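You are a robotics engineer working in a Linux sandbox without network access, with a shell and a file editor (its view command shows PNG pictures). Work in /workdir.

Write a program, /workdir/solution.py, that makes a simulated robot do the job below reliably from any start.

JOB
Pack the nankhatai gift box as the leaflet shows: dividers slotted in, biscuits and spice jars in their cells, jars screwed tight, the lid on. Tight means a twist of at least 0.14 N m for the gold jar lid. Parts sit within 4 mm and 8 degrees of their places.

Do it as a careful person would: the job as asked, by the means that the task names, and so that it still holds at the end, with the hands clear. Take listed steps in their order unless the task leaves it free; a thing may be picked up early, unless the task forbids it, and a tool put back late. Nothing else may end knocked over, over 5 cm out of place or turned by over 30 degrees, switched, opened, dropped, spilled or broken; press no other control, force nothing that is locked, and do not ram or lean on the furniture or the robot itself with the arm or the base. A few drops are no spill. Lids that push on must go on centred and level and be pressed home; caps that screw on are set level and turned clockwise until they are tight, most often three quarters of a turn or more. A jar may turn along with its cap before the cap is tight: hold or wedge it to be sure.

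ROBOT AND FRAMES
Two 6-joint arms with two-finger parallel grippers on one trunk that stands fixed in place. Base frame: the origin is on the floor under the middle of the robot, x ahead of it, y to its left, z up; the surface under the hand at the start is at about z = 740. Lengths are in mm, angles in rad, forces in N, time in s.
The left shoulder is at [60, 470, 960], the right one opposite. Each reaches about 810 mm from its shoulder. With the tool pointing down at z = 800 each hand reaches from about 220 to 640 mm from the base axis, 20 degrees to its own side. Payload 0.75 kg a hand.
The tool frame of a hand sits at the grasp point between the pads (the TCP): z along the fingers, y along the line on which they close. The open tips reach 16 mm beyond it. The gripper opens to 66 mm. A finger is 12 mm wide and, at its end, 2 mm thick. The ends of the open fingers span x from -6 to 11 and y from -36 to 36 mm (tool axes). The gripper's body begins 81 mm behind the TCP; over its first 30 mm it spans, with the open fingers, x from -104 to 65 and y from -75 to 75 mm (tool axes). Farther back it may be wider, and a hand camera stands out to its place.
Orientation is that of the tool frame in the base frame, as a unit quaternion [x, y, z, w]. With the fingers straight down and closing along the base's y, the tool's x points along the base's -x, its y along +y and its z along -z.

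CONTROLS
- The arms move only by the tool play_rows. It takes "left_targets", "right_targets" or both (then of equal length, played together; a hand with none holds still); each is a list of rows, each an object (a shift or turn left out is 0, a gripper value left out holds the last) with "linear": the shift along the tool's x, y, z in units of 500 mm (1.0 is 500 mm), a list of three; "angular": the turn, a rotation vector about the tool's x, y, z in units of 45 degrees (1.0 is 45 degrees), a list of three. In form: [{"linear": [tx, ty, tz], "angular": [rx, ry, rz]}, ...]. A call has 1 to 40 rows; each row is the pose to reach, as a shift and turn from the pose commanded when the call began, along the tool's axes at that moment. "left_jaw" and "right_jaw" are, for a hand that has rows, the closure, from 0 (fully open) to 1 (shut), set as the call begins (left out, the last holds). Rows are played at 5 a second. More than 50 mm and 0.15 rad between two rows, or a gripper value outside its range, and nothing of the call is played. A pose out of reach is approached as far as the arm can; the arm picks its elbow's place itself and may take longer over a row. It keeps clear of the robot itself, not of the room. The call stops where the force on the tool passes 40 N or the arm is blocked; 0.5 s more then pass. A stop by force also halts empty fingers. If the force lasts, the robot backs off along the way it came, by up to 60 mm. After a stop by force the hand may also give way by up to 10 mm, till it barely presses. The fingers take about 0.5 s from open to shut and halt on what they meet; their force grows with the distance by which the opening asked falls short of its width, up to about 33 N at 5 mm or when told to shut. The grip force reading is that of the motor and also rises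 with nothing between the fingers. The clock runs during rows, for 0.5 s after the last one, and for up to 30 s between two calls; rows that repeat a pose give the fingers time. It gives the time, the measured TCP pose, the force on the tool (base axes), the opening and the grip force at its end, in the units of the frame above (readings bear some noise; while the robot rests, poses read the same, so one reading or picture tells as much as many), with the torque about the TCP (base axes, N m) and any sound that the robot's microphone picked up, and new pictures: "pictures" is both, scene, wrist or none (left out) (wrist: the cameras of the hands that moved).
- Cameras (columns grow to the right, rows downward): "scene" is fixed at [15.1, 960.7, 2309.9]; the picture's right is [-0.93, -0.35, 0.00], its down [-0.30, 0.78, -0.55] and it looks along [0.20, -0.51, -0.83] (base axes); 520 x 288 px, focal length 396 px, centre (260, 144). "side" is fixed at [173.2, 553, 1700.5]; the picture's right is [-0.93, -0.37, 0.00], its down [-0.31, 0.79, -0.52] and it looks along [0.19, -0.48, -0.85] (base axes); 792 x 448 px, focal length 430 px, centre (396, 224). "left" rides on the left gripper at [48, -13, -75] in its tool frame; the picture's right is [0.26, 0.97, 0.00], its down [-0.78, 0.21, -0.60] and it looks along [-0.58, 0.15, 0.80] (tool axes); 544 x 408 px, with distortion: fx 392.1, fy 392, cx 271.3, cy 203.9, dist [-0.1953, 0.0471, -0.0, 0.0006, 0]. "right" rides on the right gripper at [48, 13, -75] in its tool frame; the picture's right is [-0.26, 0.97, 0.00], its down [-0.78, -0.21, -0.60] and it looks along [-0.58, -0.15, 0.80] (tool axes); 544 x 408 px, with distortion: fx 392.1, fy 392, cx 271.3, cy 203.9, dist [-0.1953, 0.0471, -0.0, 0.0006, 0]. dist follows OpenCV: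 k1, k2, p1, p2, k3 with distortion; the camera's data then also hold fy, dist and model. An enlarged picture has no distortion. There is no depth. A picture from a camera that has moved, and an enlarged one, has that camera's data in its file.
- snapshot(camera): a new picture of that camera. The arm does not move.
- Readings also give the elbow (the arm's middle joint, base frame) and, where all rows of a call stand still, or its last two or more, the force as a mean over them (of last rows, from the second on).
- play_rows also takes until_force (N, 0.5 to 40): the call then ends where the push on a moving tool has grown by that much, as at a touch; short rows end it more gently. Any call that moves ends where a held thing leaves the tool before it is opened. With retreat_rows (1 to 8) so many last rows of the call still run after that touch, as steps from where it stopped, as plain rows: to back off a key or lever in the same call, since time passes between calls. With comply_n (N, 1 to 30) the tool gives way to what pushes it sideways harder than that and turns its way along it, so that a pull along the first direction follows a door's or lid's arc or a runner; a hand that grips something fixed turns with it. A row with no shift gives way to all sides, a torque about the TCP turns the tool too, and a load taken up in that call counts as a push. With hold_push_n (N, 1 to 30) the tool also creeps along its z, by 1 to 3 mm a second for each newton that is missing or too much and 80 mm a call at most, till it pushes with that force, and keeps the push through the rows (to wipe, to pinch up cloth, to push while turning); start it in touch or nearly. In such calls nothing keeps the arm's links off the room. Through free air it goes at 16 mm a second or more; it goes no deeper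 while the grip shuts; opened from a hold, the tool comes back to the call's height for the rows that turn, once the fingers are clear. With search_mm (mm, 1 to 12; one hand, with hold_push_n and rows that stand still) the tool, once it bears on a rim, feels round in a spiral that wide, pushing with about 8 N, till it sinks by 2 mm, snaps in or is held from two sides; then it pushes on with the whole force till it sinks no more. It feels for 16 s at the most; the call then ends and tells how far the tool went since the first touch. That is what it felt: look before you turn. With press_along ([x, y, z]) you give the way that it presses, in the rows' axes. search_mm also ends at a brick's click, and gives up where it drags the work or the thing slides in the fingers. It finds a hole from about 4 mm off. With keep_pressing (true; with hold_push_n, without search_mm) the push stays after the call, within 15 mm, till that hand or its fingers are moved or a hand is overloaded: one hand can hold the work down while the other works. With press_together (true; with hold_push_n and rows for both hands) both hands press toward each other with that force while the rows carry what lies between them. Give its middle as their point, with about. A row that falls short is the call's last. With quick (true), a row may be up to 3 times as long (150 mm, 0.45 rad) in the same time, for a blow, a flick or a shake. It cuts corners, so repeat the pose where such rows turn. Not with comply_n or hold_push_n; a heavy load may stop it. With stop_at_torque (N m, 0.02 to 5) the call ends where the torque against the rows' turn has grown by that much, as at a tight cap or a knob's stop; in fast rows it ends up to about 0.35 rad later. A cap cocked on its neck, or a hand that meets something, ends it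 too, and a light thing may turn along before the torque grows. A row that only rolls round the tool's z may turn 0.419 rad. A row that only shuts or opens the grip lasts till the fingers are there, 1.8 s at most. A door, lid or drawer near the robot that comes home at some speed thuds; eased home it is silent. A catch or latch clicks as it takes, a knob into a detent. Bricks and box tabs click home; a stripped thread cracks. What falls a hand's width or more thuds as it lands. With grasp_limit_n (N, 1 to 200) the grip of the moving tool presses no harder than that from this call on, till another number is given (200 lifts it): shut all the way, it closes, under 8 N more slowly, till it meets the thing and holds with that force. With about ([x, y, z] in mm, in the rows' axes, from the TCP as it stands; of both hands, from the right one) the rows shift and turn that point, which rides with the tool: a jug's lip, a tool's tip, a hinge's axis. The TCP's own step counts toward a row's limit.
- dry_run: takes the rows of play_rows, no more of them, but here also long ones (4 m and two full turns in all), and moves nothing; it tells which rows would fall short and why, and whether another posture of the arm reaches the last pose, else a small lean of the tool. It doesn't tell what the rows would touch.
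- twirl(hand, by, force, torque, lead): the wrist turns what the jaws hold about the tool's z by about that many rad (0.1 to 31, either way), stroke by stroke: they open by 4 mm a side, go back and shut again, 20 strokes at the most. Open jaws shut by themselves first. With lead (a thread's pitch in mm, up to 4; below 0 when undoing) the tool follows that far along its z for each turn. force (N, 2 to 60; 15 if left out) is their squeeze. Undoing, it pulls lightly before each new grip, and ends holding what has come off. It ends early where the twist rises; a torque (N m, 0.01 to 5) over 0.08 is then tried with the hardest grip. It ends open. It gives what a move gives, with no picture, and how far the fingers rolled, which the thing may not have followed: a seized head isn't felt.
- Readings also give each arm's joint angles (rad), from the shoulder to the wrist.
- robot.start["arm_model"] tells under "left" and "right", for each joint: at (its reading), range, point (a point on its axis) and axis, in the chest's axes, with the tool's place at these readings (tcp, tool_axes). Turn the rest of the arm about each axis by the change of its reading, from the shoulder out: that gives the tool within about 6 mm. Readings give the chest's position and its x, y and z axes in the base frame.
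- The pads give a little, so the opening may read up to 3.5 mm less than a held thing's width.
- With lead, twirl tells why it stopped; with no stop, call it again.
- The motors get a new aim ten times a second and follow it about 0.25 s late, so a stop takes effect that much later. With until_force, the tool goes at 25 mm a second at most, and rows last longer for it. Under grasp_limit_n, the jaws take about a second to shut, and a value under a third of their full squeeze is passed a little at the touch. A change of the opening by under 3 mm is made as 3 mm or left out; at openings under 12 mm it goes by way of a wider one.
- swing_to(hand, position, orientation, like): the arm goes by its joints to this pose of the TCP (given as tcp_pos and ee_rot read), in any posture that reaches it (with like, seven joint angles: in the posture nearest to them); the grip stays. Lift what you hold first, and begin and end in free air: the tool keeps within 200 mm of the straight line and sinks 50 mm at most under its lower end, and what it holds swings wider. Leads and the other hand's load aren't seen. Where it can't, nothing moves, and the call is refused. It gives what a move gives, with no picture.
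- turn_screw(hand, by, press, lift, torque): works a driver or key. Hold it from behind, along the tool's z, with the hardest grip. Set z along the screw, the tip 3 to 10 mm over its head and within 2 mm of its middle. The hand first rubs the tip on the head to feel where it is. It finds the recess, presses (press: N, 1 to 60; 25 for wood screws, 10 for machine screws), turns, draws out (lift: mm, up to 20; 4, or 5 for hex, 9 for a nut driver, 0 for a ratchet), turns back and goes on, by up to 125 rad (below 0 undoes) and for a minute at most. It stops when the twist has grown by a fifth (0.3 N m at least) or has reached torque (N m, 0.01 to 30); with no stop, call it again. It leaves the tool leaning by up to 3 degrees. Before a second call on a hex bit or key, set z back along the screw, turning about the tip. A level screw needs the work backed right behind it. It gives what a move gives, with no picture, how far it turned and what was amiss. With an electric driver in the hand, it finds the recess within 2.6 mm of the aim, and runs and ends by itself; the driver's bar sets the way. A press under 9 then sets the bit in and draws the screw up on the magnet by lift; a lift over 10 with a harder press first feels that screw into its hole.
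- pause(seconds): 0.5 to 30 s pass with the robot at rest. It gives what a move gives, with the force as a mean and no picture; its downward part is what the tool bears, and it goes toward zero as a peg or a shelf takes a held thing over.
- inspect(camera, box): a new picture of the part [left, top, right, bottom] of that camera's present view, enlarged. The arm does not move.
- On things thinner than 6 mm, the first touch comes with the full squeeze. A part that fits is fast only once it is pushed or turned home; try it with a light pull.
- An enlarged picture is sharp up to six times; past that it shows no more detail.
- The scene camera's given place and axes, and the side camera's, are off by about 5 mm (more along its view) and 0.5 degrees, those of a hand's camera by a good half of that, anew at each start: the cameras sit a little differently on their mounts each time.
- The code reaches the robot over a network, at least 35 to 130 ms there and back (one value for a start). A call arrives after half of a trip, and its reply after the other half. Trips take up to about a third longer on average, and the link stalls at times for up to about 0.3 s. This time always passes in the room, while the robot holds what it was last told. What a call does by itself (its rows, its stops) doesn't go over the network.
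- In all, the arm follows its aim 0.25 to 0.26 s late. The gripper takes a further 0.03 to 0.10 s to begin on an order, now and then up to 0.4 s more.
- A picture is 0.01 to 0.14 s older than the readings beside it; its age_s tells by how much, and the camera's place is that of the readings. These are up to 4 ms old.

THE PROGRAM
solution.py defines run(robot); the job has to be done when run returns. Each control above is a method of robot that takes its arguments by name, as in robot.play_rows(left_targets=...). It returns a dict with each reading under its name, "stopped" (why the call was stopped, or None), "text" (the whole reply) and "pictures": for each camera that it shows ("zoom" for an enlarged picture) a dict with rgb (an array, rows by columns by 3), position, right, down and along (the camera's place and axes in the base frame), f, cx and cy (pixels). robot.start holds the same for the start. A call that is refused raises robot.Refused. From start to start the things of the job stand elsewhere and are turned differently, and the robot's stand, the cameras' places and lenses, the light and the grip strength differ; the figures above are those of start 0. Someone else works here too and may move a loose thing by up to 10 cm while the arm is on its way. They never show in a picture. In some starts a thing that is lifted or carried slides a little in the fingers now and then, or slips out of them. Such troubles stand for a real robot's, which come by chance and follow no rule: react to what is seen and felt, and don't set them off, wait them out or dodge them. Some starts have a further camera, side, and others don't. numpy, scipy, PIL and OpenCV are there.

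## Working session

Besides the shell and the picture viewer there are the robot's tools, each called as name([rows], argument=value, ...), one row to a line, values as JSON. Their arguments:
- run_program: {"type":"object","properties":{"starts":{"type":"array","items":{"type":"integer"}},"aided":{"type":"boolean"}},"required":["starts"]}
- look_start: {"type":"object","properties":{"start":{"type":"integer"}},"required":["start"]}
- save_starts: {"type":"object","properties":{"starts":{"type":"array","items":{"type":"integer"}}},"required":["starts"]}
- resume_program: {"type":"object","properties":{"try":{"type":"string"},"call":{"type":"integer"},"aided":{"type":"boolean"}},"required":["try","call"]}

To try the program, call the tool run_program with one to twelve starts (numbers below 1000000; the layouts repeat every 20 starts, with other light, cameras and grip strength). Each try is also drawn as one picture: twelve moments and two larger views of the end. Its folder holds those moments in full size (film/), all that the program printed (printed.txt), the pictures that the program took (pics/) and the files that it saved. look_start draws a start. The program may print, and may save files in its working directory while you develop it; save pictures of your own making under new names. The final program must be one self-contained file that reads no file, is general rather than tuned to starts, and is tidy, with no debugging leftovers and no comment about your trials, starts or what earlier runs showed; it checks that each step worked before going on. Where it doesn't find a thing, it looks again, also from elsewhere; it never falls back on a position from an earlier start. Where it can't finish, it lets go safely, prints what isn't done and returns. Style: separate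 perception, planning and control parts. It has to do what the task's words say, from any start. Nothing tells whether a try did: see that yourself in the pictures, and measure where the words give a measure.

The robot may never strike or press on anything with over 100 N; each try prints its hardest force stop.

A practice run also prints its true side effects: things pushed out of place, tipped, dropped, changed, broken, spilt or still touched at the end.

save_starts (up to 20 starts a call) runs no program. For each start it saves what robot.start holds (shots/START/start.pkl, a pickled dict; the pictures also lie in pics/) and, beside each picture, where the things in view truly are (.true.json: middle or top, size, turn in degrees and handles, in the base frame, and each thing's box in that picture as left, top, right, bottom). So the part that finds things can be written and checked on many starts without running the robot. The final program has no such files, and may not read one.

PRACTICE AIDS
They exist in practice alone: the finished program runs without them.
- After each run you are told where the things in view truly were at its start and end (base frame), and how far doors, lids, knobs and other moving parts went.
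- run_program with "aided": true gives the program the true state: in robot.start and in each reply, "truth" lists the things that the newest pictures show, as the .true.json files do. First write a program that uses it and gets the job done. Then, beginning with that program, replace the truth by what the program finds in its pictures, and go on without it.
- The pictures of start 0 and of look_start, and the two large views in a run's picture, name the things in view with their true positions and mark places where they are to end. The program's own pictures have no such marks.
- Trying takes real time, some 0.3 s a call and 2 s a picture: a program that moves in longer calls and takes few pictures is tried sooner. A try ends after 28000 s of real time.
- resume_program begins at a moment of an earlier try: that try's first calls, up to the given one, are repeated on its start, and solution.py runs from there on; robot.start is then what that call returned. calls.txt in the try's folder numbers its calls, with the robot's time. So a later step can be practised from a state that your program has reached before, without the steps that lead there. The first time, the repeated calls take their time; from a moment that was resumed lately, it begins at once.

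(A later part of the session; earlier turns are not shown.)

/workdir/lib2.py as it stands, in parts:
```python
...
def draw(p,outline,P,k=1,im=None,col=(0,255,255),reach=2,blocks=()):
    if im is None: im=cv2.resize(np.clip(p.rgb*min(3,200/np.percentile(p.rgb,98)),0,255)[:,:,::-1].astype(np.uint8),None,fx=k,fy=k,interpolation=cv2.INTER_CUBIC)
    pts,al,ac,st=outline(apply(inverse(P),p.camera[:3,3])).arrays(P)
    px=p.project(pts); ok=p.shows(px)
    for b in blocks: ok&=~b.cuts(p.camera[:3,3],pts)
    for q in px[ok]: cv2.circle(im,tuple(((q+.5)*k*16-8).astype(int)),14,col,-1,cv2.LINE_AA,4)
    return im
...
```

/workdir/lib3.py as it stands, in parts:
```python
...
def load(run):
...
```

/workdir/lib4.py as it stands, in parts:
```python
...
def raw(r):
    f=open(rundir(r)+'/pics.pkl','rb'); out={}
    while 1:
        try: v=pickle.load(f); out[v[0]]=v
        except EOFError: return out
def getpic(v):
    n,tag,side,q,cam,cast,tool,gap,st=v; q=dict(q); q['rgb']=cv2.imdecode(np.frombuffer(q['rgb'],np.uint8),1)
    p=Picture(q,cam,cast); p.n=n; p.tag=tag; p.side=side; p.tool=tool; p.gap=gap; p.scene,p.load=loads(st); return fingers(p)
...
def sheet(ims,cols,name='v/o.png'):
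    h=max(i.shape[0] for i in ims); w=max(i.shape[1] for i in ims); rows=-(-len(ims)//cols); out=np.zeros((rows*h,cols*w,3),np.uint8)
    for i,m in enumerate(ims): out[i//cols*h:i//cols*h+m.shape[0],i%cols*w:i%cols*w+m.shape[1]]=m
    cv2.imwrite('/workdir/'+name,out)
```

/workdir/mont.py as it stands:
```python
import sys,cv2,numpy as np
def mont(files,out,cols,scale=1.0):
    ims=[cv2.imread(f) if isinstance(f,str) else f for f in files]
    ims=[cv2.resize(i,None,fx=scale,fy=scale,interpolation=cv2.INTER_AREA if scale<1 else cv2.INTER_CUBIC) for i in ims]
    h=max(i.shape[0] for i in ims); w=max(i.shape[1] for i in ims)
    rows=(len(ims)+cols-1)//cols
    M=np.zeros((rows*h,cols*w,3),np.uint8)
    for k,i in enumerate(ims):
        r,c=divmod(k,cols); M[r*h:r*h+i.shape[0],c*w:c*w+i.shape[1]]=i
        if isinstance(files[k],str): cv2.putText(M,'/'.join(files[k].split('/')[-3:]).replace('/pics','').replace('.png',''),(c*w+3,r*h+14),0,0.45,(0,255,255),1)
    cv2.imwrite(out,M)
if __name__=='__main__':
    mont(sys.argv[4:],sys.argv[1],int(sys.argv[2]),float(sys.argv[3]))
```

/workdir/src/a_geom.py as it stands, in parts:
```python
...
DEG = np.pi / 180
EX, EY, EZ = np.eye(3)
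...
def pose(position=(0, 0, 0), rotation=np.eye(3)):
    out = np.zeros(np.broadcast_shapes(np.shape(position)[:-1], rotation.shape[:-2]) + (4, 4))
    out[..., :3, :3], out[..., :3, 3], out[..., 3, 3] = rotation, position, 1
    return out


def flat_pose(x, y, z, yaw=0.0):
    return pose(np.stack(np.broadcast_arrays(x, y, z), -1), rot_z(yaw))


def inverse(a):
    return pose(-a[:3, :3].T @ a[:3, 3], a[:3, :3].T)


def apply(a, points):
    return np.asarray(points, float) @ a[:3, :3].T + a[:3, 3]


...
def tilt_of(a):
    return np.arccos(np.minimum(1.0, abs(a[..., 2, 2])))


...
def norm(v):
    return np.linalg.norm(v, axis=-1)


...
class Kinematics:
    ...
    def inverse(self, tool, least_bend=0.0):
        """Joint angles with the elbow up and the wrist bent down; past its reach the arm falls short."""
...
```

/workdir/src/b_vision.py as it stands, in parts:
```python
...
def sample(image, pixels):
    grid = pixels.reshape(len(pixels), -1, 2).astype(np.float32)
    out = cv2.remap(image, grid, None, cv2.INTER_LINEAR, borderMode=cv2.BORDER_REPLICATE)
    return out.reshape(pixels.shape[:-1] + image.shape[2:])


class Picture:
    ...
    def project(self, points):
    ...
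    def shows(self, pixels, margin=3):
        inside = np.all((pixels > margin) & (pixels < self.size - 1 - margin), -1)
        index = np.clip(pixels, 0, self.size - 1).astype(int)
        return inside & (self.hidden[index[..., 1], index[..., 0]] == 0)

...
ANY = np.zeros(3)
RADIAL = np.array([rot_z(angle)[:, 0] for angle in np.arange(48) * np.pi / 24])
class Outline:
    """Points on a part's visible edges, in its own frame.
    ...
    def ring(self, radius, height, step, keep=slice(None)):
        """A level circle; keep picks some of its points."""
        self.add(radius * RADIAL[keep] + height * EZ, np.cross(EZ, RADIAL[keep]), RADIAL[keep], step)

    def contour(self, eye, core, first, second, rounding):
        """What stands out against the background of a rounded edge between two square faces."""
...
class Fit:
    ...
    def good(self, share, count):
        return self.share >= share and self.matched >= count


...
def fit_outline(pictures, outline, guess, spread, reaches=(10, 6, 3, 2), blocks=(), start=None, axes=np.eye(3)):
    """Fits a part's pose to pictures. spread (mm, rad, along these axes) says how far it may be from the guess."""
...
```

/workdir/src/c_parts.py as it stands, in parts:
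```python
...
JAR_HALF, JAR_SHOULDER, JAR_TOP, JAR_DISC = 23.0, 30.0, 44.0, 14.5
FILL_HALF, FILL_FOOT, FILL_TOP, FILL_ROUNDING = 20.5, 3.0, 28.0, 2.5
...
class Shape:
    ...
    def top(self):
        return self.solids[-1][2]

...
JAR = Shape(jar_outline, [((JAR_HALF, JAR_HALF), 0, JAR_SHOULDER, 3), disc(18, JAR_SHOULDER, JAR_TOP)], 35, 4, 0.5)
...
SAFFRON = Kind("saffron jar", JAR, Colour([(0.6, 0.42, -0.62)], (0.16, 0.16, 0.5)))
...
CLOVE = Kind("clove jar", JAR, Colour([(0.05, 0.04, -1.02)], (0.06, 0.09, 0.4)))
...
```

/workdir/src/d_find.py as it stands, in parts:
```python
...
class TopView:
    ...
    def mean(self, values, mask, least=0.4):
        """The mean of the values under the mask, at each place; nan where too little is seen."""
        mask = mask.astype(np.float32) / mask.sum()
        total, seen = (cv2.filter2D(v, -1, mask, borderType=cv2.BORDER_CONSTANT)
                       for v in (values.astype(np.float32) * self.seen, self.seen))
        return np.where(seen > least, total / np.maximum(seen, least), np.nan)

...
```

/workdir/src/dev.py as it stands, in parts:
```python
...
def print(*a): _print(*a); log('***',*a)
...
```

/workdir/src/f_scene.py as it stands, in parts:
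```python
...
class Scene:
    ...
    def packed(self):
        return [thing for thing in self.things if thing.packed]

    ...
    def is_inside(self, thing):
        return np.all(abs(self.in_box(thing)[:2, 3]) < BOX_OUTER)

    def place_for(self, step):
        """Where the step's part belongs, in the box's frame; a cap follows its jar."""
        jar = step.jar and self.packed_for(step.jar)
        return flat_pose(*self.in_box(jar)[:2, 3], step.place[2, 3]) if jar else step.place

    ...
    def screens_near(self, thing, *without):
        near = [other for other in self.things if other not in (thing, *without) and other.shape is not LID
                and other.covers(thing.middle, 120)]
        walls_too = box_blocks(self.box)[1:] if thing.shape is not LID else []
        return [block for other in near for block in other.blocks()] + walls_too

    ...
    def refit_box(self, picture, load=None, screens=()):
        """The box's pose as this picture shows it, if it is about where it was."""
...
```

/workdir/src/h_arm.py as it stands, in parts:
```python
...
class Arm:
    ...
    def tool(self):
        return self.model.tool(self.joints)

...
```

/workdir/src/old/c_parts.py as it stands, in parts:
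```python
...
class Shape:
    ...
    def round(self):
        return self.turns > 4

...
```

run_program(starts=[60,62,63,65,66,69])

```text
start 60: the program ran to its end; ended at 499 s after 285 calls; force stops 0; side effects: none; picture: runs/030_start60/film.png
truly, at the start (base frame, mm): gift box middle [434.0, 25.0, 753.0], turned -77.0 degrees; long divider middle [480.0, 300.0, 758.0], turned -90.0 degrees; long divider middle [520.0, 300.0, 758.0], turned -90.0 degrees; short divider middle [560.0, 300.0, 758.0], turned -90.0 degrees; short divider middle [600.0, 300.0, 758.0], turned -90.0 degrees; square saffron jar middle [415.0, 373.0, 770.0], turned -23.0 degrees; square pistachio jar middle [429.0, 249.0, 770.0], turned -77.0 degrees; square clove jar middle [518.0, 474.0, 762.0], turned 68.0 degrees; cardamom biscuit case middle [315.0, -338.0, 764.0], turned 177.0 degrees; rose biscuit case middle [288.0, -155.0, 764.0], turned -90.0 degrees; cocoa biscuit case middle [375.0, -438.0, 756.0], turned -171.0 degrees; cocoa biscuit case middle [360.0, -158.0, 764.0], turned 47.0 degrees; rose biscuit case middle [387.0, -337.0, 764.0], turned -90.0 degrees; cardamom biscuit case middle [317.0, -255.0, 764.0], turned -90.0 degrees; gift box lid middle [532.0, -255.0, 786.0], turned -90.0 degrees; gold jar lid middle [328.0, 417.0, 754.0], turned -39.0 degrees
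truly, at the end (base frame, mm): gift box middle [364.0, 59.0, 753.0], turned -90.0 degrees; long divider middle [334.0, 59.0, 756.0], turned -90.0 degrees; long divider middle [392.0, 59.0, 756.0], turned -90.0 degrees; short divider middle [363.0, 90.0, 756.0], turned 0.0 degrees; short divider middle [363.0, 28.0, 756.0], turned 180.0 degrees; square saffron jar middle [364.0, 121.0, 768.0], turned 0.0 degrees; square pistachio jar middle [361.0, 59.0, 768.0], turned -1.0 degrees; square clove jar middle [364.0, -4.0, 768.0], turned 0.0 degrees; cardamom biscuit case middle [315.0, -338.0, 764.0], turned 177.0 degrees; rose biscuit case middle [288.0, -155.0, 764.0], turned -90.0 degrees; cocoa biscuit case middle [375.0, -438.0, 756.0], turned -171.0 degrees; cocoa biscuit case middle [360.0, -158.0, 764.0], turned 47.0 degrees; rose biscuit case middle [387.0, -337.0, 764.0], turned -90.0 degrees; cardamom biscuit case middle [317.0, -255.0, 764.0], turned -90.0 degrees; gift box lid middle [532.0, -255.0, 786.0], turned -90.0 degrees; gold jar lid middle [324.0, 417.0, 754.0], turned -39.0 degrees
The pistachio jar isn't in its place.
Trouble: the clove jar is no longer where it was.
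The clove jar isn't in its place.
Trouble: the right hand has shut to 0.0 mm instead of 46 mm.
Not done: 15 steps, from 'pistachio jar in its place' on.

start 62: the program ran to its end; ended at 463 s after 280 calls; force stops 0; side effects: none; picture: runs/030_start62/film.png
truly, at the start (base frame, mm): gift box middle [524.0, 40.0, 753.0], turned 177.0 degrees; long divider middle [480.0, 300.0, 758.0], turned -90.0 degrees; long divider middle [520.0, 300.0, 758.0], turned -90.0 degrees; short divider middle [560.0, 300.0, 758.0], turned -90.0 degrees; short divider middle [600.0, 300.0, 758.0], turned -90.0 degrees; square saffron jar middle [310.0, 452.0, 762.0], turned -90.0 degrees; square pistachio jar middle [433.0, 212.0, 770.0], turned 151.0 degrees; square clove jar middle [413.0, 289.0, 770.0], turned 18.0 degrees; cardamom biscuit case middle [388.0, -284.0, 764.0], turned 73.0 degrees; rose biscuit case middle [277.0, -144.0, 762.0], turned 40.0 degrees; cocoa biscuit case middle [342.0, -363.0, 764.0], turned 77.0 degrees; cocoa biscuit case middle [387.0, -173.0, 764.0], turned -90.0 degrees; rose biscuit case middle [445.0, -425.0, 756.0], turned 7.0 degrees; cardamom biscuit case middle [295.0, -272.0, 764.0], turned -123.0 degrees; gift box lid middle [532.0, -255.0, 786.0], turned -90.0 degrees; gold jar lid middle [485.0, 453.0, 746.0], turned -129.0 degrees
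truly, at the end (base frame, mm): gift box middle [393.0, 69.0, 753.0], turned 180.0 degrees; long divider middle [393.0, 98.0, 756.0], turned 0.0 degrees; long divider middle [393.0, 40.0, 756.0], turned 0.0 degrees; short divider middle [361.0, 70.0, 756.0], turned -90.0 degrees; short divider middle [424.0, 69.0, 756.0], turned -90.0 degrees; square saffron jar middle [331.0, 69.0, 768.0], turned 179.0 degrees; square pistachio jar middle [393.0, 70.0, 768.0], turned 91.0 degrees; square clove jar middle [453.0, 69.0, 768.0], turned 0.0 degrees; cardamom biscuit case middle [388.0, -284.0, 764.0], turned 73.0 degrees; rose biscuit case middle [277.0, -144.0, 762.0], turned 40.0 degrees; cocoa biscuit case middle [342.0, -363.0, 764.0], turned 77.0 degrees; cocoa biscuit case middle [387.0, -173.0, 764.0], turned -90.0 degrees; rose biscuit case middle [445.0, -425.0, 756.0], turned 7.0 degrees; cardamom biscuit case middle [295.0, -272.0, 764.0], turned -123.0 degrees; gift box lid middle [532.0, -255.0, 786.0], turned -90.0 degrees; gold jar lid middle [485.0, 453.0, 746.0], turned -129.0 degrees
The pistachio jar isn't in its place.
The clove jar isn't in its place.
Trouble: the clove jar isn't seen clearly.
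Trouble: the left hand has shut to 0.0 mm instead of 46 mm.
Not done: 15 steps, from 'pistachio jar in its place' on.

start 63: the program ran to its end; ended at 621 s after 381 calls; force stops 0; side effects: none; picture: runs/030_start63/film.png
truly, at the start (base frame, mm): gift box middle [513.0, -26.0, 753.0], turned 83.0 degrees; long divider middle [480.0, 250.0, 758.0], turned -90.0 degrees; long divider middle [520.0, 250.0, 758.0], turned -90.0 degrees; short divider middle [560.0, 250.0, 758.0], turned -90.0 degrees; short divider middle [600.0, 250.0, 758.0], turned -90.0 degrees; square saffron jar middle [419.0, 258.0, 770.0], turned -73.0 degrees; square pistachio jar middle [410.0, 170.0, 770.0], turned -90.0 degrees; square clove jar middle [458.0, 409.0, 762.0], turned -81.0 degrees; cardamom biscuit case middle [306.0, -487.0, 756.0], turned 104.0 degrees; rose biscuit case middle [283.0, -222.0, 762.0], turned -97.0 degrees; cocoa biscuit case middle [326.0, -391.0, 764.0], turned -88.0 degrees; cocoa biscuit case middle [392.0, -225.0, 764.0], turned -88.0 degrees; rose biscuit case middle [391.0, -341.0, 764.0], turned 96.0 degrees; cardamom biscuit case middle [324.0, -309.0, 764.0], turned -88.0 degrees; gift box lid middle [542.0, -359.0, 786.0], turned -86.0 degrees; gold jar lid middle [359.0, 401.0, 746.0], turned 180.0 degrees
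truly, at the end (base frame, mm): gift box middle [345.0, 6.0, 753.0], turned 90.0 degrees; long divider middle [316.0, 6.0, 756.0], turned -90.0 degrees; long divider middle [374.0, 6.0, 756.0], turned -90.0 degrees; short divider middle [345.0, 38.0, 756.0], turned 0.0 degrees; short divider middle [344.0, -25.0, 756.0], turned 0.0 degrees; square saffron jar middle [346.0, 70.0, 768.0], turned -90.0 degrees; square pistachio jar middle [349.0, 10.0, 768.0], turned -90.0 degrees; square clove jar middle [343.0, -59.0, 768.0], turned 89.0 degrees; cardamom biscuit case middle [306.0, -487.0, 756.0], turned 104.0 degrees; rose biscuit case middle [283.0, -222.0, 762.0], turned -97.0 degrees; cocoa biscuit case middle [326.0, -391.0, 764.0], turned -88.0 degrees; cocoa biscuit case middle [392.0, -225.0, 764.0], turned -88.0 degrees; rose biscuit case middle [391.0, -341.0, 764.0], turned 96.0 degrees; cardamom biscuit case middle [324.0, -309.0, 764.0], turned -88.0 degrees; gift box lid middle [542.0, -359.0, 786.0], turned -86.0 degrees; gold jar lid middle [346.0, 70.0, 790.0], turned -16.0 degrees
The pistachio jar has caught on something.
The jar lid isn't in its place.
The pistachio jar isn't in its place.
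The pistachio jar isn't in its place.
The jar lid isn't in its place.
The clove jar isn't in its place.
Trouble: the pistachio jar has slipped out.
Not done: 14 steps, from 'pistachio jar in its place' on.

start 65: the program ran to its end; ended at 480 s after 301 calls; force stops 0; side effects: none; picture: runs/030_start65/film.png
truly, at the start (base frame, mm): gift box middle [494.0, 73.0, 753.0], turned -164.0 degrees; long divider middle [490.0, 344.0, 758.0], turned -91.0 degrees; long divider middle [530.0, 343.0, 758.0], turned -91.0 degrees; short divider middle [570.0, 342.0, 758.0], turned -91.0 degrees; short divider middle [610.0, 341.0, 758.0], turned -91.0 degrees; square saffron jar middle [420.0, 346.0, 770.0], turned -91.0 degrees; square pistachio jar middle [445.0, 268.0, 770.0], turned -99.0 degrees; square clove jar middle [331.0, 353.0, 770.0], turned 99.0 degrees; cardamom biscuit case middle [387.0, -205.0, 764.0], turned -90.0 degrees; rose biscuit case middle [317.0, -123.0, 764.0], turned -90.0 degrees; cocoa biscuit case middle [348.0, -299.0, 764.0], turned -177.0 degrees; cocoa biscuit case middle [387.0, -123.0, 764.0], turned -90.0 degrees; rose biscuit case middle [295.0, -374.0, 756.0], turned -165.0 degrees; cardamom biscuit case middle [317.0, -205.0, 764.0], turned -90.0 degrees; gift box lid middle [532.0, -205.0, 786.0], turned -90.0 degrees; gold jar lid middle [299.0, 504.0, 746.0], turned -98.0 degrees
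truly, at the end (base frame, mm): gift box middle [421.0, 77.0, 753.0], turned -160.0 degrees; long divider middle [411.0, 104.0, 756.0], turned 20.0 degrees; long divider middle [430.0, 49.0, 756.0], turned 20.0 degrees; short divider middle [392.0, 66.0, 756.0], turned -70.0 degrees; short divider middle [450.0, 87.0, 756.0], turned -70.0 degrees; square saffron jar middle [473.0, 96.0, 768.0], turned -159.0 degrees; square pistachio jar middle [423.0, 76.0, 768.0], turned -161.0 degrees; square clove jar middle [364.0, 56.0, 768.0], turned 20.0 degrees; cardamom biscuit case middle [387.0, -205.0, 764.0], turned -90.0 degrees; rose biscuit case middle [317.0, -123.0, 764.0], turned -90.0 degrees; cocoa biscuit case middle [348.0, -299.0, 764.0], turned -177.0 degrees; cocoa biscuit case middle [387.0, -123.0, 764.0], turned -90.0 degrees; rose biscuit case middle [295.0, -374.0, 756.0], turned -165.0 degrees; cardamom biscuit case middle [317.0, -205.0, 764.0], turned -90.0 degrees; gift box lid middle [532.0, -205.0, 786.0], turned -90.0 degrees; gold jar lid middle [299.0, 504.0, 746.0], turned -98.0 degrees
The saffron jar isn't in its place.
The clove jar isn't in its place.
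Trouble: the clove jar isn't seen clearly.
Trouble: the left hand has shut to 32.7 mm instead of 46 mm.
Trouble: the left hand has shut to 31.8 mm instead of 46 mm.
Not done: 15 steps, from 'saffron jar in its place' on.

start 66: the program ran to its end; ended at 367 s after 212 calls; force stops 0; side effects: none; picture: runs/030_start66/film.png
truly, at the start (base frame, mm): gift box middle [494.0, 45.0, 753.0], turned -94.0 degrees; long divider middle [480.0, 300.0, 758.0], turned -90.0 degrees; long divider middle [520.0, 300.0, 758.0], turned -90.0 degrees; short divider middle [560.0, 300.0, 758.0], turned -90.0 degrees; short divider middle [600.0, 300.0, 758.0], turned -90.0 degrees; square saffron jar middle [324.0, 454.0, 762.0], turned 10.0 degrees; square pistachio jar middle [433.0, 207.0, 770.0], turned 14.0 degrees; square clove jar middle [401.0, 445.0, 766.0], turned -41.0 degrees; cardamom biscuit case middle [296.0, -253.0, 764.0], turned -1.0 degrees; rose biscuit case middle [307.0, -135.0, 764.0], turned 37.0 degrees; cocoa biscuit case middle [303.0, -372.0, 764.0], turned -45.0 degrees; cocoa biscuit case middle [387.0, -173.0, 764.0], turned -90.0 degrees; rose biscuit case middle [387.0, -337.0, 764.0], turned -90.0 degrees; cardamom biscuit case middle [457.0, -415.0, 756.0], turned -94.0 degrees; gift box lid middle [532.0, -255.0, 786.0], turned -90.0 degrees; gold jar lid middle [330.0, 380.0, 754.0], turned 90.0 degrees
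truly, at the end (base frame, mm): gift box middle [387.0, 63.0, 753.0], turned -90.0 degrees; long divider middle [358.0, 64.0, 756.0], turned -90.0 degrees; long divider middle [416.0, 63.0, 756.0], turned -90.0 degrees; short divider middle [388.0, 94.0, 756.0], turned 0.0 degrees; short divider middle [596.0, 301.0, 758.0], turned -90.0 degrees; square saffron jar middle [324.0, 454.0, 762.0], turned 10.0 degrees; square pistachio jar middle [429.0, 207.0, 770.0], turned 14.0 degrees; square clove jar middle [399.0, 445.0, 766.0], turned -44.0 degrees; cardamom biscuit case middle [296.0, -253.0, 764.0], turned -1.0 degrees; rose biscuit case middle [307.0, -135.0, 764.0], turned 37.0 degrees; cocoa biscuit case middle [303.0, -372.0, 764.0], turned -45.0 degrees; cocoa biscuit case middle [387.0, -173.0, 764.0], turned -90.0 degrees; rose biscuit case middle [387.0, -337.0, 764.0], turned -90.0 degrees; cardamom biscuit case middle [457.0, -415.0, 756.0], turned -94.0 degrees; gift box lid middle [532.0, -255.0, 786.0], turned -90.0 degrees; gold jar lid middle [326.0, 380.0, 754.0], turned 90.0 degrees
Trouble: the short divider is no longer where it was.
Trouble: the short divider is no longer where it was.
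Trouble: the short divider is no longer where it was.
Trouble: the short divider is no longer where it was.
Not done: 17 steps, from 'short divider in its place' on.

start 69: the program ran to its end; ended at 603 s after 358 calls; force stops 0; side effects: none; picture: runs/030_start69/film.png
truly, at the start (base frame, mm): gift box middle [495.0, 24.0, 753.0], turned -88.0 degrees; long divider middle [480.0, 300.0, 758.0], turned -90.0 degrees; long divider middle [520.0, 300.0, 758.0], turned -90.0 degrees; short divider middle [560.0, 300.0, 758.0], turned -90.0 degrees; short divider middle [600.0, 300.0, 758.0], turned -90.0 degrees; square saffron jar middle [394.0, 353.0, 770.0], turned 165.0 degrees; square pistachio jar middle [400.0, 185.0, 770.0], turned 169.0 degrees; square clove jar middle [435.0, 446.0, 766.0], turned -164.0 degrees; cardamom biscuit case middle [401.0, -239.0, 764.0], turned -92.0 degrees; rose biscuit case middle [334.0, -155.0, 764.0], turned -92.0 degrees; cocoa biscuit case middle [401.0, -324.0, 764.0], turned -93.0 degrees; cocoa biscuit case middle [404.0, -157.0, 764.0], turned -92.0 degrees; rose biscuit case middle [426.0, -434.0, 756.0], turned -32.0 degrees; cardamom biscuit case middle [331.0, -236.0, 764.0], turned -92.0 degrees; gift box lid middle [546.0, -244.0, 786.0], turned -92.0 degrees; gold jar lid middle [298.0, 364.0, 754.0], turned 140.0 degrees
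truly, at the end (base frame, mm): gift box middle [381.0, 40.0, 753.0], turned -99.0 degrees; long divider middle [352.0, 45.0, 756.0], turned -99.0 degrees; long divider middle [409.0, 36.0, 756.0], turned -99.0 degrees; short divider middle [385.0, 72.0, 756.0], turned -9.0 degrees; short divider middle [376.0, 9.0, 756.0], turned -9.0 degrees; square saffron jar middle [392.0, 100.0, 768.0], turned 171.0 degrees; square pistachio jar middle [379.0, 40.0, 768.0], turned -9.0 degrees; square clove jar middle [373.0, -21.0, 768.0], turned 80.0 degrees; cardamom biscuit case middle [401.0, -239.0, 764.0], turned -92.0 degrees; rose biscuit case middle [334.0, -155.0, 764.0], turned -92.0 degrees; cocoa biscuit case middle [401.0, -324.0, 764.0], turned -93.0 degrees; cocoa biscuit case middle [404.0, -157.0, 764.0], turned -92.0 degrees; rose biscuit case middle [426.0, -434.0, 756.0], turned -32.0 degrees; cardamom biscuit case middle [331.0, -236.0, 764.0], turned -92.0 degrees; gift box lid middle [546.0, -244.0, 786.0], turned -92.0 degrees; gold jar lid middle [294.0, 364.0, 754.0], turned 140.0 degrees
The pistachio jar isn't in its place.
The clove jar isn't in its place.
Trouble: the clove jar isn't seen clearly.
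Trouble: the right hand has shut to 0.0 mm instead of 46 mm.
Trouble: the clove jar isn't seen clearly.
Not done: 15 steps, from 'pistachio jar in its place' on.
```

```bash
cd /workdir; sed -n '/STEP [456] /,$p' runs/030_start60/dev.txt | cut -c1-130 | head -75; grep -h "in box .*jar" runs/030_*/dev.txt | cut -c1-100 | head -70
```

```text
STEP 5 pistachio jar in its place call 184 t 344 real 676
  locate left pistachio jar [428.8 250.9 748.9]
  p62 resting 87/92 [-4.5 -0.3 3.1 0.0 -0.1 1.1] z 752.0
  p63 refit pistachio jar 70/85 [-0.3 -0.0 -2.4 -0.2 -0.1 0.6] 
     move c189 [0.2 -1.0 2.0 -0.0 -0.3 -0.2] e1.76 tilt 0 gap 65.6
     move c190 [0.3 0.6 -0.7 -0.3 -0.1 0.0] e1.78 tilt 0 gap 65.6
     shut c191 45.1 [-0.1 0.1 -0.3 -0.0 0.0 -0.0]
     move c192 [-0.9 1.2 -4.0 0.3 0.4 -0.1] e1.77 tilt 1 gap 45.1
  p64 held 66/86 [-0.1 -0.4 0.5 0.0 -0.0 0.1] 54/84 [-0.0 -0.5 -0.6 -0.1 -0.5 0.4] 
  p64 box 222/268 [-0.2 -0.4 -0.0 0.1 -0.3 -0.1] 
     move c195 [1.1 0.8 -1.1 0.1 0.0 -0.0] e1.33 tilt 1 gap 45.1
     move c196 [0.3 0.2 -1.2 0.2 0.0 -0.0] e1.33 tilt 1 gap 45.1
     move c197 [-1.5 -0.0 0.7 0.2 0.2 0.1] e1.34 tilt 1 gap 45.1
     move c198 [-1.8 0.4 0.7 0.2 0.2 -0.1] e1.35 tilt 1 gap 45.1
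     press 1.5 [0.5 -0.4 -0.3 -0.2 -0.1 -0.0] [3.8, -4.3, 10.3]
  lower True [-1.3 0.0 0.4 -0.0 0.1 -0.1]
  p65 box 446/658 [0.5 0.2 -0.1 0.1 -0.3 0.1] 
    p65 in box pistachio jar 73/92 [-0.3 3.3 0.3 6.7 0.1 0.5]  OFF
  p66 box 421/526 [-0.4 -0.1 -0.3 -0.0 -0.3 0.0] 
    p66 in box pistachio jar 76/92 [-0.8 4.3 1.9 8.6 0.6 -0.1]  OFF
  p67 box 457/531 [-0.1 -0.5 -0.6 -0.0 -0.4 -0.1] 
    p67 in box pistachio jar 63/89 [-0.2 7.9 1.0 12.4 0.0 -4.7]  OFF
*** The pistachio jar isn't in its place.
STEP 4 saffron jar in its place call 208 t 378 real 734
  locate left saffron jar [414.6 374.8 749.3]
  p68 resting 90/92 [-4.5 -0.7 2.2 -0.0 0.0 1.1] z 751.5
  p69 refit saffron jar 75/85 [0.2 -0.2 -2.1 -0.4 0.1 0.1] 
     move c213 [-1.1 0.7 -0.4 -0.1 0.3 -0.2] e2.03 tilt 0 gap 66.0
     move c214 [-0.3 -0.5 1.6 0.0 -0.0 -0.1] e2.04 tilt 0 gap 66.0
     shut c215 45.1 [-0.0 0.1 -0.4 -0.0 -0.1 -0.0]
     move c216 [-1.8 0.4 -2.1 0.2 0.2 0.2] e2.03 tilt 0 gap 45.1
  p70 held 67/88 [-0.1 -0.4 0.7 -0.0 -0.1 0.1] 68/88 [-0.3 -0.3 0.8 -0.1 -0.3 0.4] 
  p70 box 96/116 [0.1 0.6 -0.4 0.2 -0.2 0.0] 
     move c219 [-0.4 0.3 -0.1 -0.1 0.1 0.1] e1.59 tilt 0 gap 45.1
     move c220 [0.0 0.8 -0.8 0.3 0.3 0.1] e1.60 tilt 0 gap 45.1
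     move c221 [0.3 0.2 0.7 0.1 0.2 0.0] e1.60 tilt 0 gap 45.1
     press 1.5 [0.2 -0.2 -0.1 -0.1 -0.1 -0.0] [0.5, -1.5, 10.4]
  lower True [0.4 0.0 0.6 -0.0 0.1 0.0]
  p71 box 434/643 [0.7 -0.1 -0.0 0.1 -0.3 0.1] 
    p71 in box saffron jar 87/92 [-0.4 1.4 1.1 1.9 0.2 -1.6]  
STEP 6 clove jar in its place call 227 t 406 real 781
  locate left clove jar [517.2 476.3 740.2]
  p72 resting 73/92 [0.4 -1.2 1.9 -0.0 -0.0 -0.3] z 742.1
  p73 refit clove jar 1/85 [-1.6 0.9 -0.3 -0.1 -0.0 0.4] BAD
  locate left clove jar [517.6 475.  742.1]
  p74 resting 13/86 [7.5 6.1 0.9 -11.7 -1.8 16.9] z 743.8
  p75 resting 17/92 [8.7 0.9 1.7 16.0 -2.8 1.8] z 745.2
*** Trouble: the clove jar is no longer where it was.
  p76 box 422/621 [-0.4 0.3 -0.1 0.1 -0.3 0.1] 
    p76 in box saffron jar 89/92 [-0.4 1.4 1.7 2.0 0.4 -1.2]  
  p77 stock [('clove ', 574, 477, 739, 0)] missing []
STEP 6 clove jar in its place call 243 t 427 real 810
  locate left clove jar [573.9 477.1 738.6]
  p78 resting 71/92 [-2.2 -1.3 4.1 -0.1 0.0 -0.3] z 742.7
  p79 refit clove jar 66/86 [2.1 -0.1 -2.6 -0.3 -2.3 -0.2] 
     move c248 [0.1 -0.1 -0.1 0.0 -0.0 0.1] e1.35 tilt 2 gap 66.0
     move c249 [1.5 -0.4 2.1 -0.0 -0.5 -0.1] e1.35 tilt 2 gap 66.0
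     shut c250 45.1 [-0.0 0.1 -0.3 -0.1 0.0 -0.2]
     move c251 [-1.7 -0.4 -3.0 -0.1 0.6 -0.2] e1.34 tilt 3 gap 45.1
  p80 held 42/88 [0.1 -0.0 0.3 -0.0 0.1 0.0] 36/80 [-4.2 0.1 1.5 0.2 -4.2 0.1] BAD
  p80 box 143/169 [-0.9 -0.5 0.1 0.0 -0.4 0.2] 
     move c254 [-0.3 0.8 -0.8 0.1 -0.0 0.1] e0.96 tilt 1 gap 45.1
     move c255 [-0.0 0.2 1.0 -0.0 -0.1 0.1] e0.96 tilt 1 gap 45.1
     move c256 [0.1 -0.2 1.1 -0.0 -0.1 0.0] e0.96 tilt 1 gap 45.1
     press 1.5 [0.5 -0.5 -0.5 -0.2 -0.1 -0.0] [0.8, -2.3, 8.0]
  lower True [0.7 -0.9 0.6 -0.3 -0.1 0.0]
  p81 box 410/601 [0.8 0.3 -0.1 0.1 -0.3 -0.4] 
    p81 in box saffron jar 88/92 [-0.4 1.3 2.1 1.9 0.2 -0.8]  
    p81 in box clove jar 47/90 [5.7 2.4 3.3 1.9 -7.5 0.1]  OFF
  p82 box 297/360 [-0.0 0.0 0.2 0.1 -0.2 0.0] 
    p82 in box clove jar 61/92 [5.8 0.2 8.2 2.0 -10.6 0.1]  OFF
  p83 box 219/330 [-0.1 -1.0 0.2 -0.1 -0.1 -0.1] 
    p83 in box clove jar 62/84 [3.8 -4.1 10.3 3.2 -4.0 0.5]  OFF
*** The clove jar isn't in its place.
STEP 6 clove jar in its place call 266 t 462 real 856
    p65 in box pistachio jar 73/92 [-0.3 3.3 0.3 6.7 0.1 0.5]  OFF
    p66 in box pistachio jar 76/92 [-0.8 4.3 1.9 8.6 0.6 -0.1]  OFF
    p67 in box pistachio jar 63/89 [-0.2 7.9 1.0 12.4 0.0 -4.7]  OFF
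    p71 in box saffron jar 87/92 [-0.4 1.4 1.1 1.9 0.2 -1.6]  
    p76 in box saffron jar 89/92 [-0.4 1.4 1.7 2.0 0.4 -1.2]  
    p81 in box saffron jar 88/92 [-0.4 1.3 2.1 1.9 0.2 -0.8]  
    p81 in box clove jar 47/90 [5.7 2.4 3.3 1.9 -7.5 0.1]  OFF
    p82 in box clove jar 61/92 [5.8 0.2 8.2 2.0 -10.6 0.1]  OFF
    p83 in box clove jar 62/84 [3.8 -4.1 10.3 3.2 -4.0 0.5]  OFF
    p87 in box saffron jar 88/92 [-0.5 1.4 2.2 2.3 0.4 -1.1]  
    p63 in box saffron jar 88/92 [0.8 -0.3 1.4 -0.1 -0.0 -0.7]  
    p67 in box pistachio jar 68/88 [-3.1 3.5 3.2 3.5 3.9 0.6]  OFF
    p68 in box pistachio jar 90/92 [-1.1 0.9 3.4 0.2 1.0 1.1]  OFF
    p69 in box pistachio jar 66/90 [-7.1 0.3 3.6 0.6 7.1 1.9]  OFF
    p69 in box saffron jar 88/92 [0.0 -0.2 1.9 0.1 0.1 -0.6]  
    p73 in box saffron jar 87/92 [0.8 -0.3 2.0 0.1 0.0 -0.6]  
    p73 in box clove jar 56/95 [-2.9 -0.4 1.8 0.6 -2.0 0.1]  OFF
    p74 in box clove jar 41/92 [-2.6 -1.7 10.9 -1.8 -3.8 0.9] BAD OFF
    p75 in box clove jar 29/84 [-5.4 1.1 12.7 2.7 -11.0 0.5] BAD OFF
    p82 in box saffron jar 88/92 [0.8 -0.2 2.0 0.1 -0.0 -0.6]  
    p85 in box saffron jar 87/92 [0.8 -0.3 2.2 0.2 0.1 -0.7]  
    p64 in box pistachio jar 72/87 [2.7 -1.4 1.3 -4.3 -0.6 0.1]  
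    p69 in box saffron jar 90/92 [0.7 1.7 0.4 2.0 0.3 -0.5]  
    p69 in box pistachio jar 71/87 [2.7 -1.4 2.1 -4.3 -0.8 0.3]  
    p73 in box saffron jar 89/92 [0.6 1.6 0.4 1.9 0.4 -0.6]  
    p73 in box pistachio jar 72/87 [2.6 -1.5 2.9 -4.2 -0.8 0.2]  OFF
    p74 in box pistachio jar 86/92 [2.9 1.2 2.1 -0.6 -1.2 0.8]  
    p74 in box clove jar 55/94 [-2.0 0.1 1.2 2.8 5.2 -1.1]  OFF
    p75 in box clove jar 72/91 [3.8 0.4 0.6 2.6 -1.8 -0.4]  
    p79 in box saffron jar 14/14 [0.8 2.2 0.3 1.9 0.4 0.6] BAD 
    p79 in box jar lid 39/48 [1.6 3.7 3.4 3.0 -0.0 0.0]  OFF
    p80 in box jar lid 39/48 [1.6 3.6 6.5 3.3 -0.4 -0.0]  OFF
    p81 in box jar lid 55/67 [1.6 3.1 3.1 -16.1 1.6 -0.2]  OFF
    p81 in box pistachio jar 72/88 [3.2 -1.6 2.9 -4.0 -1.1 0.1]  OFF
    p82 in box pistachio jar 83/92 [2.5 1.0 2.5 -0.9 -0.7 1.0]  
    p82 in box clove jar 67/96 [3.4 0.6 1.3 2.6 -1.2 -0.5]  
    p86 in box saffron jar 16/16 [-0.7 2.5 0.6 1.7 -0.4 0.3]  
    p86 in box jar lid 47/48 [-0.6 -1.8 1.2 0.8 -0.7 -0.0]  
    p86 in box pistachio jar 73/88 [2.6 -1.5 3.3 -3.9 -1.0 0.1]  OFF
    p87 in box pistachio jar 87/92 [2.8 1.4 2.5 -0.3 -1.0 0.6]  OFF
    p88 in box pistachio jar 66/89 [3.2 -2.6 3.4 -3.6 -0.9 2.9]  OFF
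    p88 in box clove jar 64/87 [2.9 0.3 1.3 2.7 -1.2 -0.3]  
    p92 in box saffron jar 63/65 [-1.0 2.5 0.9 2.3 -0.6 0.6]  
    p92 in box pistachio jar 71/87 [0.1 -0.2 1.7 -4.1 -0.5 -0.6]  
    p92 in box clove jar 59/87 [3.0 0.5 1.8 2.8 -1.3 -0.4]  
    p96 in box saffron jar 61/65 [-0.8 2.4 1.3 2.3 -0.7 0.9]  
    p96 in box pistachio jar 19/19 [2.9 -0.0 1.9 -4.0 -0.3 0.4]  OFF
    p97 in box pistachio jar 7/8 [7.1 2.1 2.4 -4.3 1.6 1.0] BAD OFF
    p98 in box pistachio jar 8/12 [3.9 -1.0 2.4 -3.6 1.6 -0.7] BAD OFF
    p98 in box jar lid 37/48 [1.6 2.4 4.0 3.5 -3.0 -0.0]  OFF
    p99 in box jar lid 44/48 [2.0 3.0 5.3 3.9 -3.8 -0.0]  OFF
    p100 in box jar lid 52/57 [2.4 2.6 1.5 -0.7 -1.1 -0.1]  OFF
    p100 in box clove jar 64/96 [2.2 -0.3 3.3 2.8 -1.3 -0.8]  OFF
    p101 in box clove jar 52/92 [3.6 -1.3 8.8 2.5 -6.5 -0.7]  OFF
    p102 in box clove jar 35/80 [4.3 -7.3 8.7 1.2 -3.1 -7.1] BAD OFF
    p105 in box saffron jar 63/65 [-0.8 2.3 1.2 2.3 -0.7 0.2]  
    p63 in box pistachio jar 57/86 [1.1 -2.4 3.6 -3.6 -3.6 0.1]  OFF
    p64 in box pistachio jar 91/92 [-2.9 0.8 1.8 0.0 1.2 -0.4]  
    p68 in box saffron jar 77/95 [2.7 0.9 1.2 1.3 -3.8 -0.9]  
    p68 in box pistachio jar 67/92 [-2.8 2.4 1.5 3.0 1.8 -0.4]  
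    p72 in box saffron jar 83/95 [3.1 0.8 2.7 1.6 -3.6 -1.1]  OFF
    p73 in box saffron jar 75/89 [2.5 -0.3 2.7 0.5 -3.6 -0.2]  OFF
    p74 in box saffron jar 74/92 [6.3 -0.4 4.0 0.1 -5.1 -0.2]  OFF
    p74 in box pistachio jar 62/92 [-3.3 2.0 1.7 4.1 2.7 -0.8]  
    p74 in box clove jar 76/91 [-2.1 1.6 3.0 4.5 0.2 -0.0]  OFF
    p75 in box clove jar 60/92 [-0.3 4.4 8.8 6.1 -2.3 -0.2]  OFF
    p76 in box clove jar 52/85 [4.6 4.1 12.4 5.1 2.6 -1.4]  OFF
    p84 in box pistachio jar 69/92 [-2.8 2.5 1.5 3.1 1.4 -0.6]  
    p87 in box pistachio jar 67/92 [-3.1 2.4 1.2 2.7 2.2 -0.6]  
    p92 in box pistachio jar 65/92 [-3.2 2.5 1.0 3.2 2.2 -0.5]  
```

```bash
cd /workdir; cat > crops.py <<'E'
from lib4 import *
# crops.py run:n:kindprefix ...   crop round a thing, with the outline at the pose that it had before this picture
ims=[]
for a in sys.argv[1:]:
    r,n,k=a.split(':'); p=getpic(raw(r)[int(n)]); sc=p.scene
    ts=[t for t in sc.things if t.kind.name.startswith(k)]
    P=lambda t: p.tool@inverse(p.load.hold) if p.load and p.load.thing is t else (sc.box@sc.place_for(t.packed) if t.packed else t.pose)
    t=min(ts,key=lambda t:(not t.packed,norm(p.project(P(t)[:3,3])-[272,150])))
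    c=p.project(apply(P(t),t.shape.middle*.6*EZ)); s=int(50*392/norm(p.camera[:3,3]-P(t)[:3,3])); K=400/(2*s)
    im=draw(p,t.shape.outline,P(t),K,col=(0,255,0)); pad=400; im=cv2.copyMakeBorder(im,pad,pad,pad,pad,0)
    x,y=(c*K+pad).astype(int); im=im[max(y-200,0):y+200,max(x-200,0):x+200].copy(); cv2.putText(im,a[9:],(5,20),0,.6,(0,255,255),2); ims.append(im)
sheet(ims,4)
E
python3 crops.py 030_start60:62:pi 030_start60:65:pi 030_start60:66:pi 030_start60:71:sa 030_start60:72:cl 030_start60:79:cl 030_start60:80:cl 030_start60:81:cl 030_start60:82:cl 030_start62:67:pi 030_start62:73:cl 030_start63:79:ja
```

```text
(no output)
```

View /workdir/v/o.png

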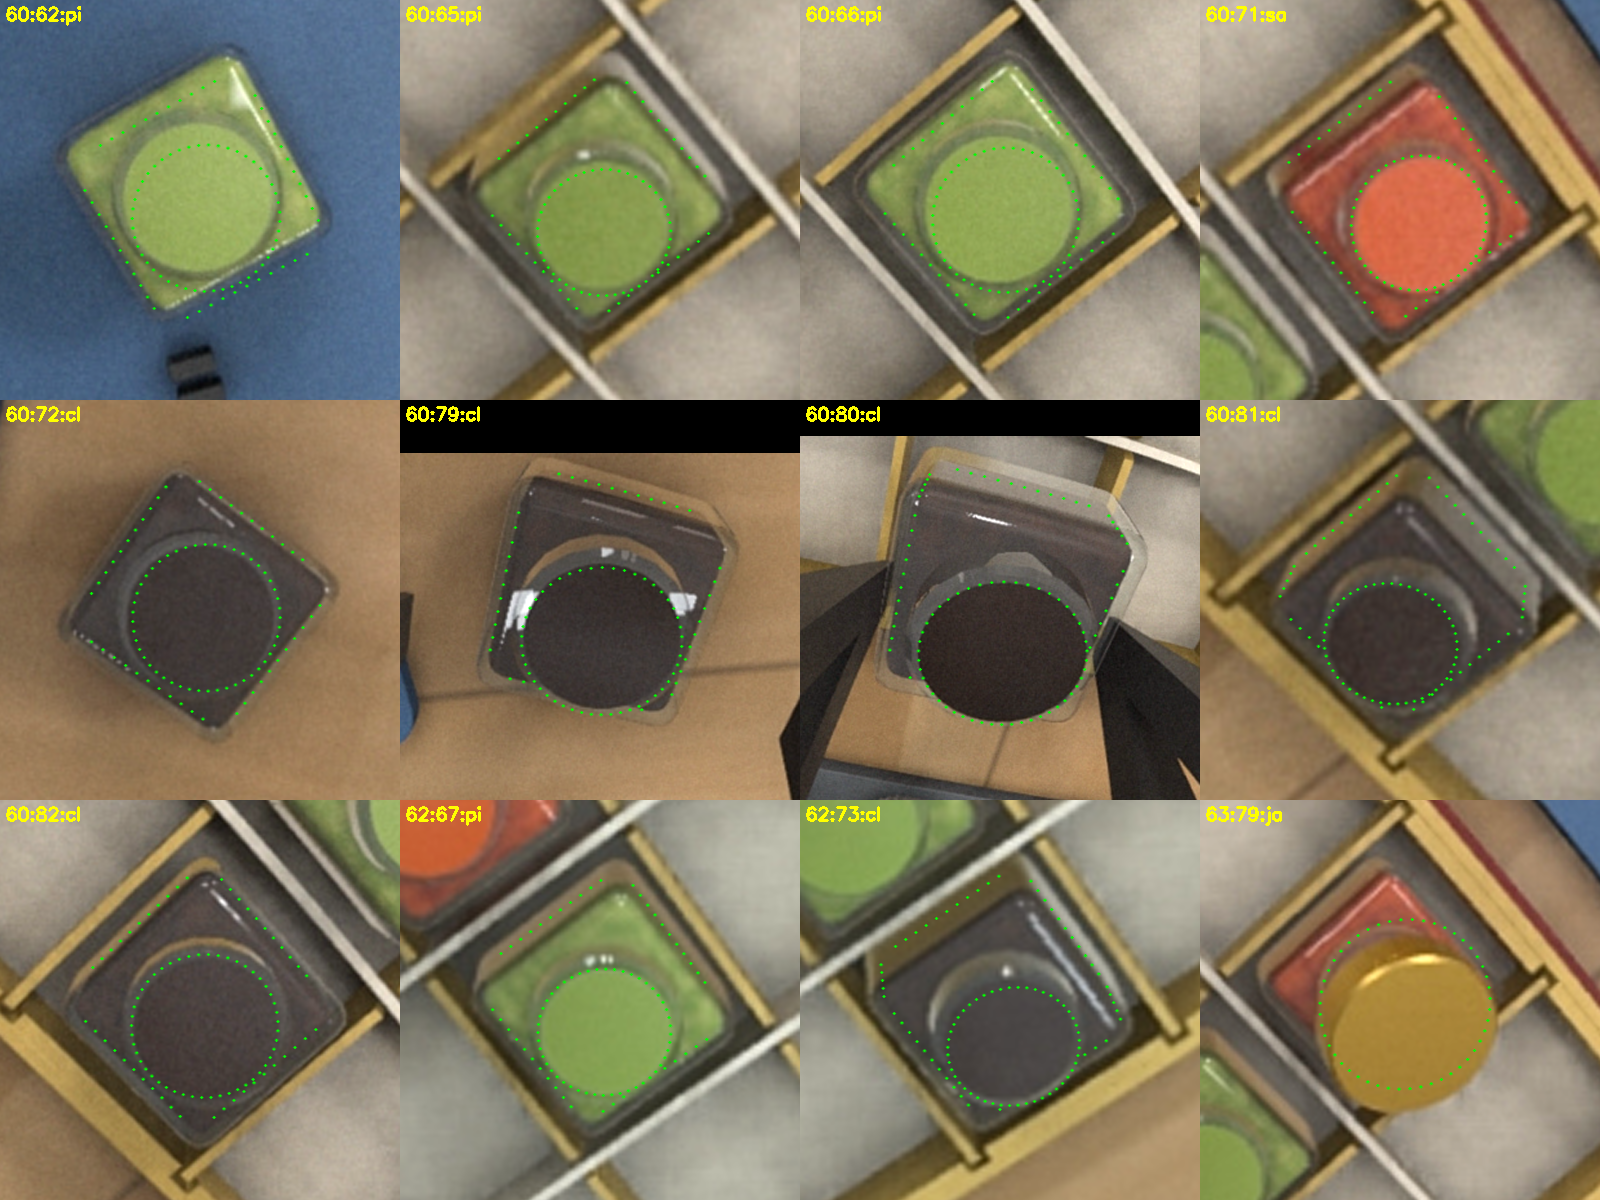

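```bash
cd /workdir; cat > t47.py <<'E'
from lib4 import *
import lib4
def top_only(eye):
    out = Outline()
    half, high = FILL_HALF - FILL_ROUNDING, FILL_TOP - FILL_ROUNDING
    for normal in RADIAL[::12]:
        along = np.cross(EZ, normal); edge = half * normal + np.outer(np.arange(-15, 16, 3), along); top = edge + high * EZ
        passing = norm((top + FILL_ROUNDING * normal + (eye - top) * (42 - high) / (eye[2] - high))[:, :2])
        out.contour(eye, top[passing > JAR_DISC + 1], normal, EZ, FILL_ROUNDING)
    out.ring(JAR_DISC, JAR_TOP, ANY); return out
rows=[]
for d in sorted(glob.glob('runs/030_*')):
    r=d[5:]; R=raw(r)
    for n,v in R.items():
        if not any(k in v[1] for k in('check_box','take','look_closely')): continue
        p=getpic(v); sc=p.scene
        if 'check_box' in v[1] and sc.refit_box(p) is None: continue
        for t in sc.things:
            if t.shape is not JAR or (p.load and p.load.thing is t): continue
            if t.packed: g=sc.box@flat_pose(*t.packed.place[:3,3]); spread=[2,2,.1,.001,.001,.05]
            elif norm(p.camera[:3,3]-t.pose[:3,3])<240 and tilt_of(t.pose)<.05 and not sc.is_inside(t): g=t.pose; spread=[4,4,2,.001,.001,.05]
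            else: continue
            f=fit_outline([p],top_only,g,spread,(10,6,3,2),sc.screens_near(t))
            if not f.good(.7,45): continue
            eye=apply(inverse(f.pose),p.camera[:3,3])
            for normal in RADIAL[::12]:
                ang=np.arctan2(eye@normal-20.5,eye[2]-28)
                along=np.cross(EZ,normal); offs=np.arange(14,36,.25)
                pts=offs[:,None,None]*normal+np.arange(-10,11,2)[None,:,None]*along+28*EZ
                px=p.project(apply(f.pose,pts))
                if not p.shows(px).all() or t.kind is CLOVE: continue
                prof=sample(p.tones,px).mean(1); c=prof[:,0] if t.kind is SAFFRON else -prof[:,0]
                dd=c[4:]-c[:-4]; dd[:14]=0; rows.append((ang/DEG,offs[2+dd.argmin()],norm(eye),bool(t.packed),np.tan(ang)))
rows=np.array(rows); print(len(rows))
for a in range(-40,50,5):
    m=(rows[:,0]>=a)&(rows[:,0]<a+5)
    if m.any(): print(a,m.sum(),np.percentile(rows[m,1],[15,50,85]),'model',round(20.5+max(0,22.5*np.median(rows[m,4])),1))
E
python3 t47.py
```

```text
347
-40 10 [25.8 26.  26. ] model 20.5
-35 4 [24.4 24.5 24.9] model 20.5
-30 11 [22.1 22.8 23.2] model 20.5
-25 4 [20.4 21.4 26.9] model 20.5
-20 70 [20.1 20.8 21.9] model 20.5
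-15 43 [20.  20.8 23.5] model 20.5
-10 27 [20.5 20.8 21.9] model 20.5
-5 47 [20.8 20.8 21.8] model 20.5
0 36 [21.3 21.8 22. ] model 21.3
5 29 [21.8 22.  22.5] model 24.0
10 26 [20.9 22.  22.5] model 24.9
15 7 [21.8 22.  23. ] model 28.2
20 3 [22.1 22.2 31.4] model 28.8
25 7 [22.  30.5 30.5] model 33.3
30 6 [22.4 30.5 30.8] model 34.6
35 1 [26.2 26.2 26.2] model 36.9
40 4 [32.1 32.4 32.5] model 41.4
45 3 [30.1 30.2 30.8] model 46.1
```

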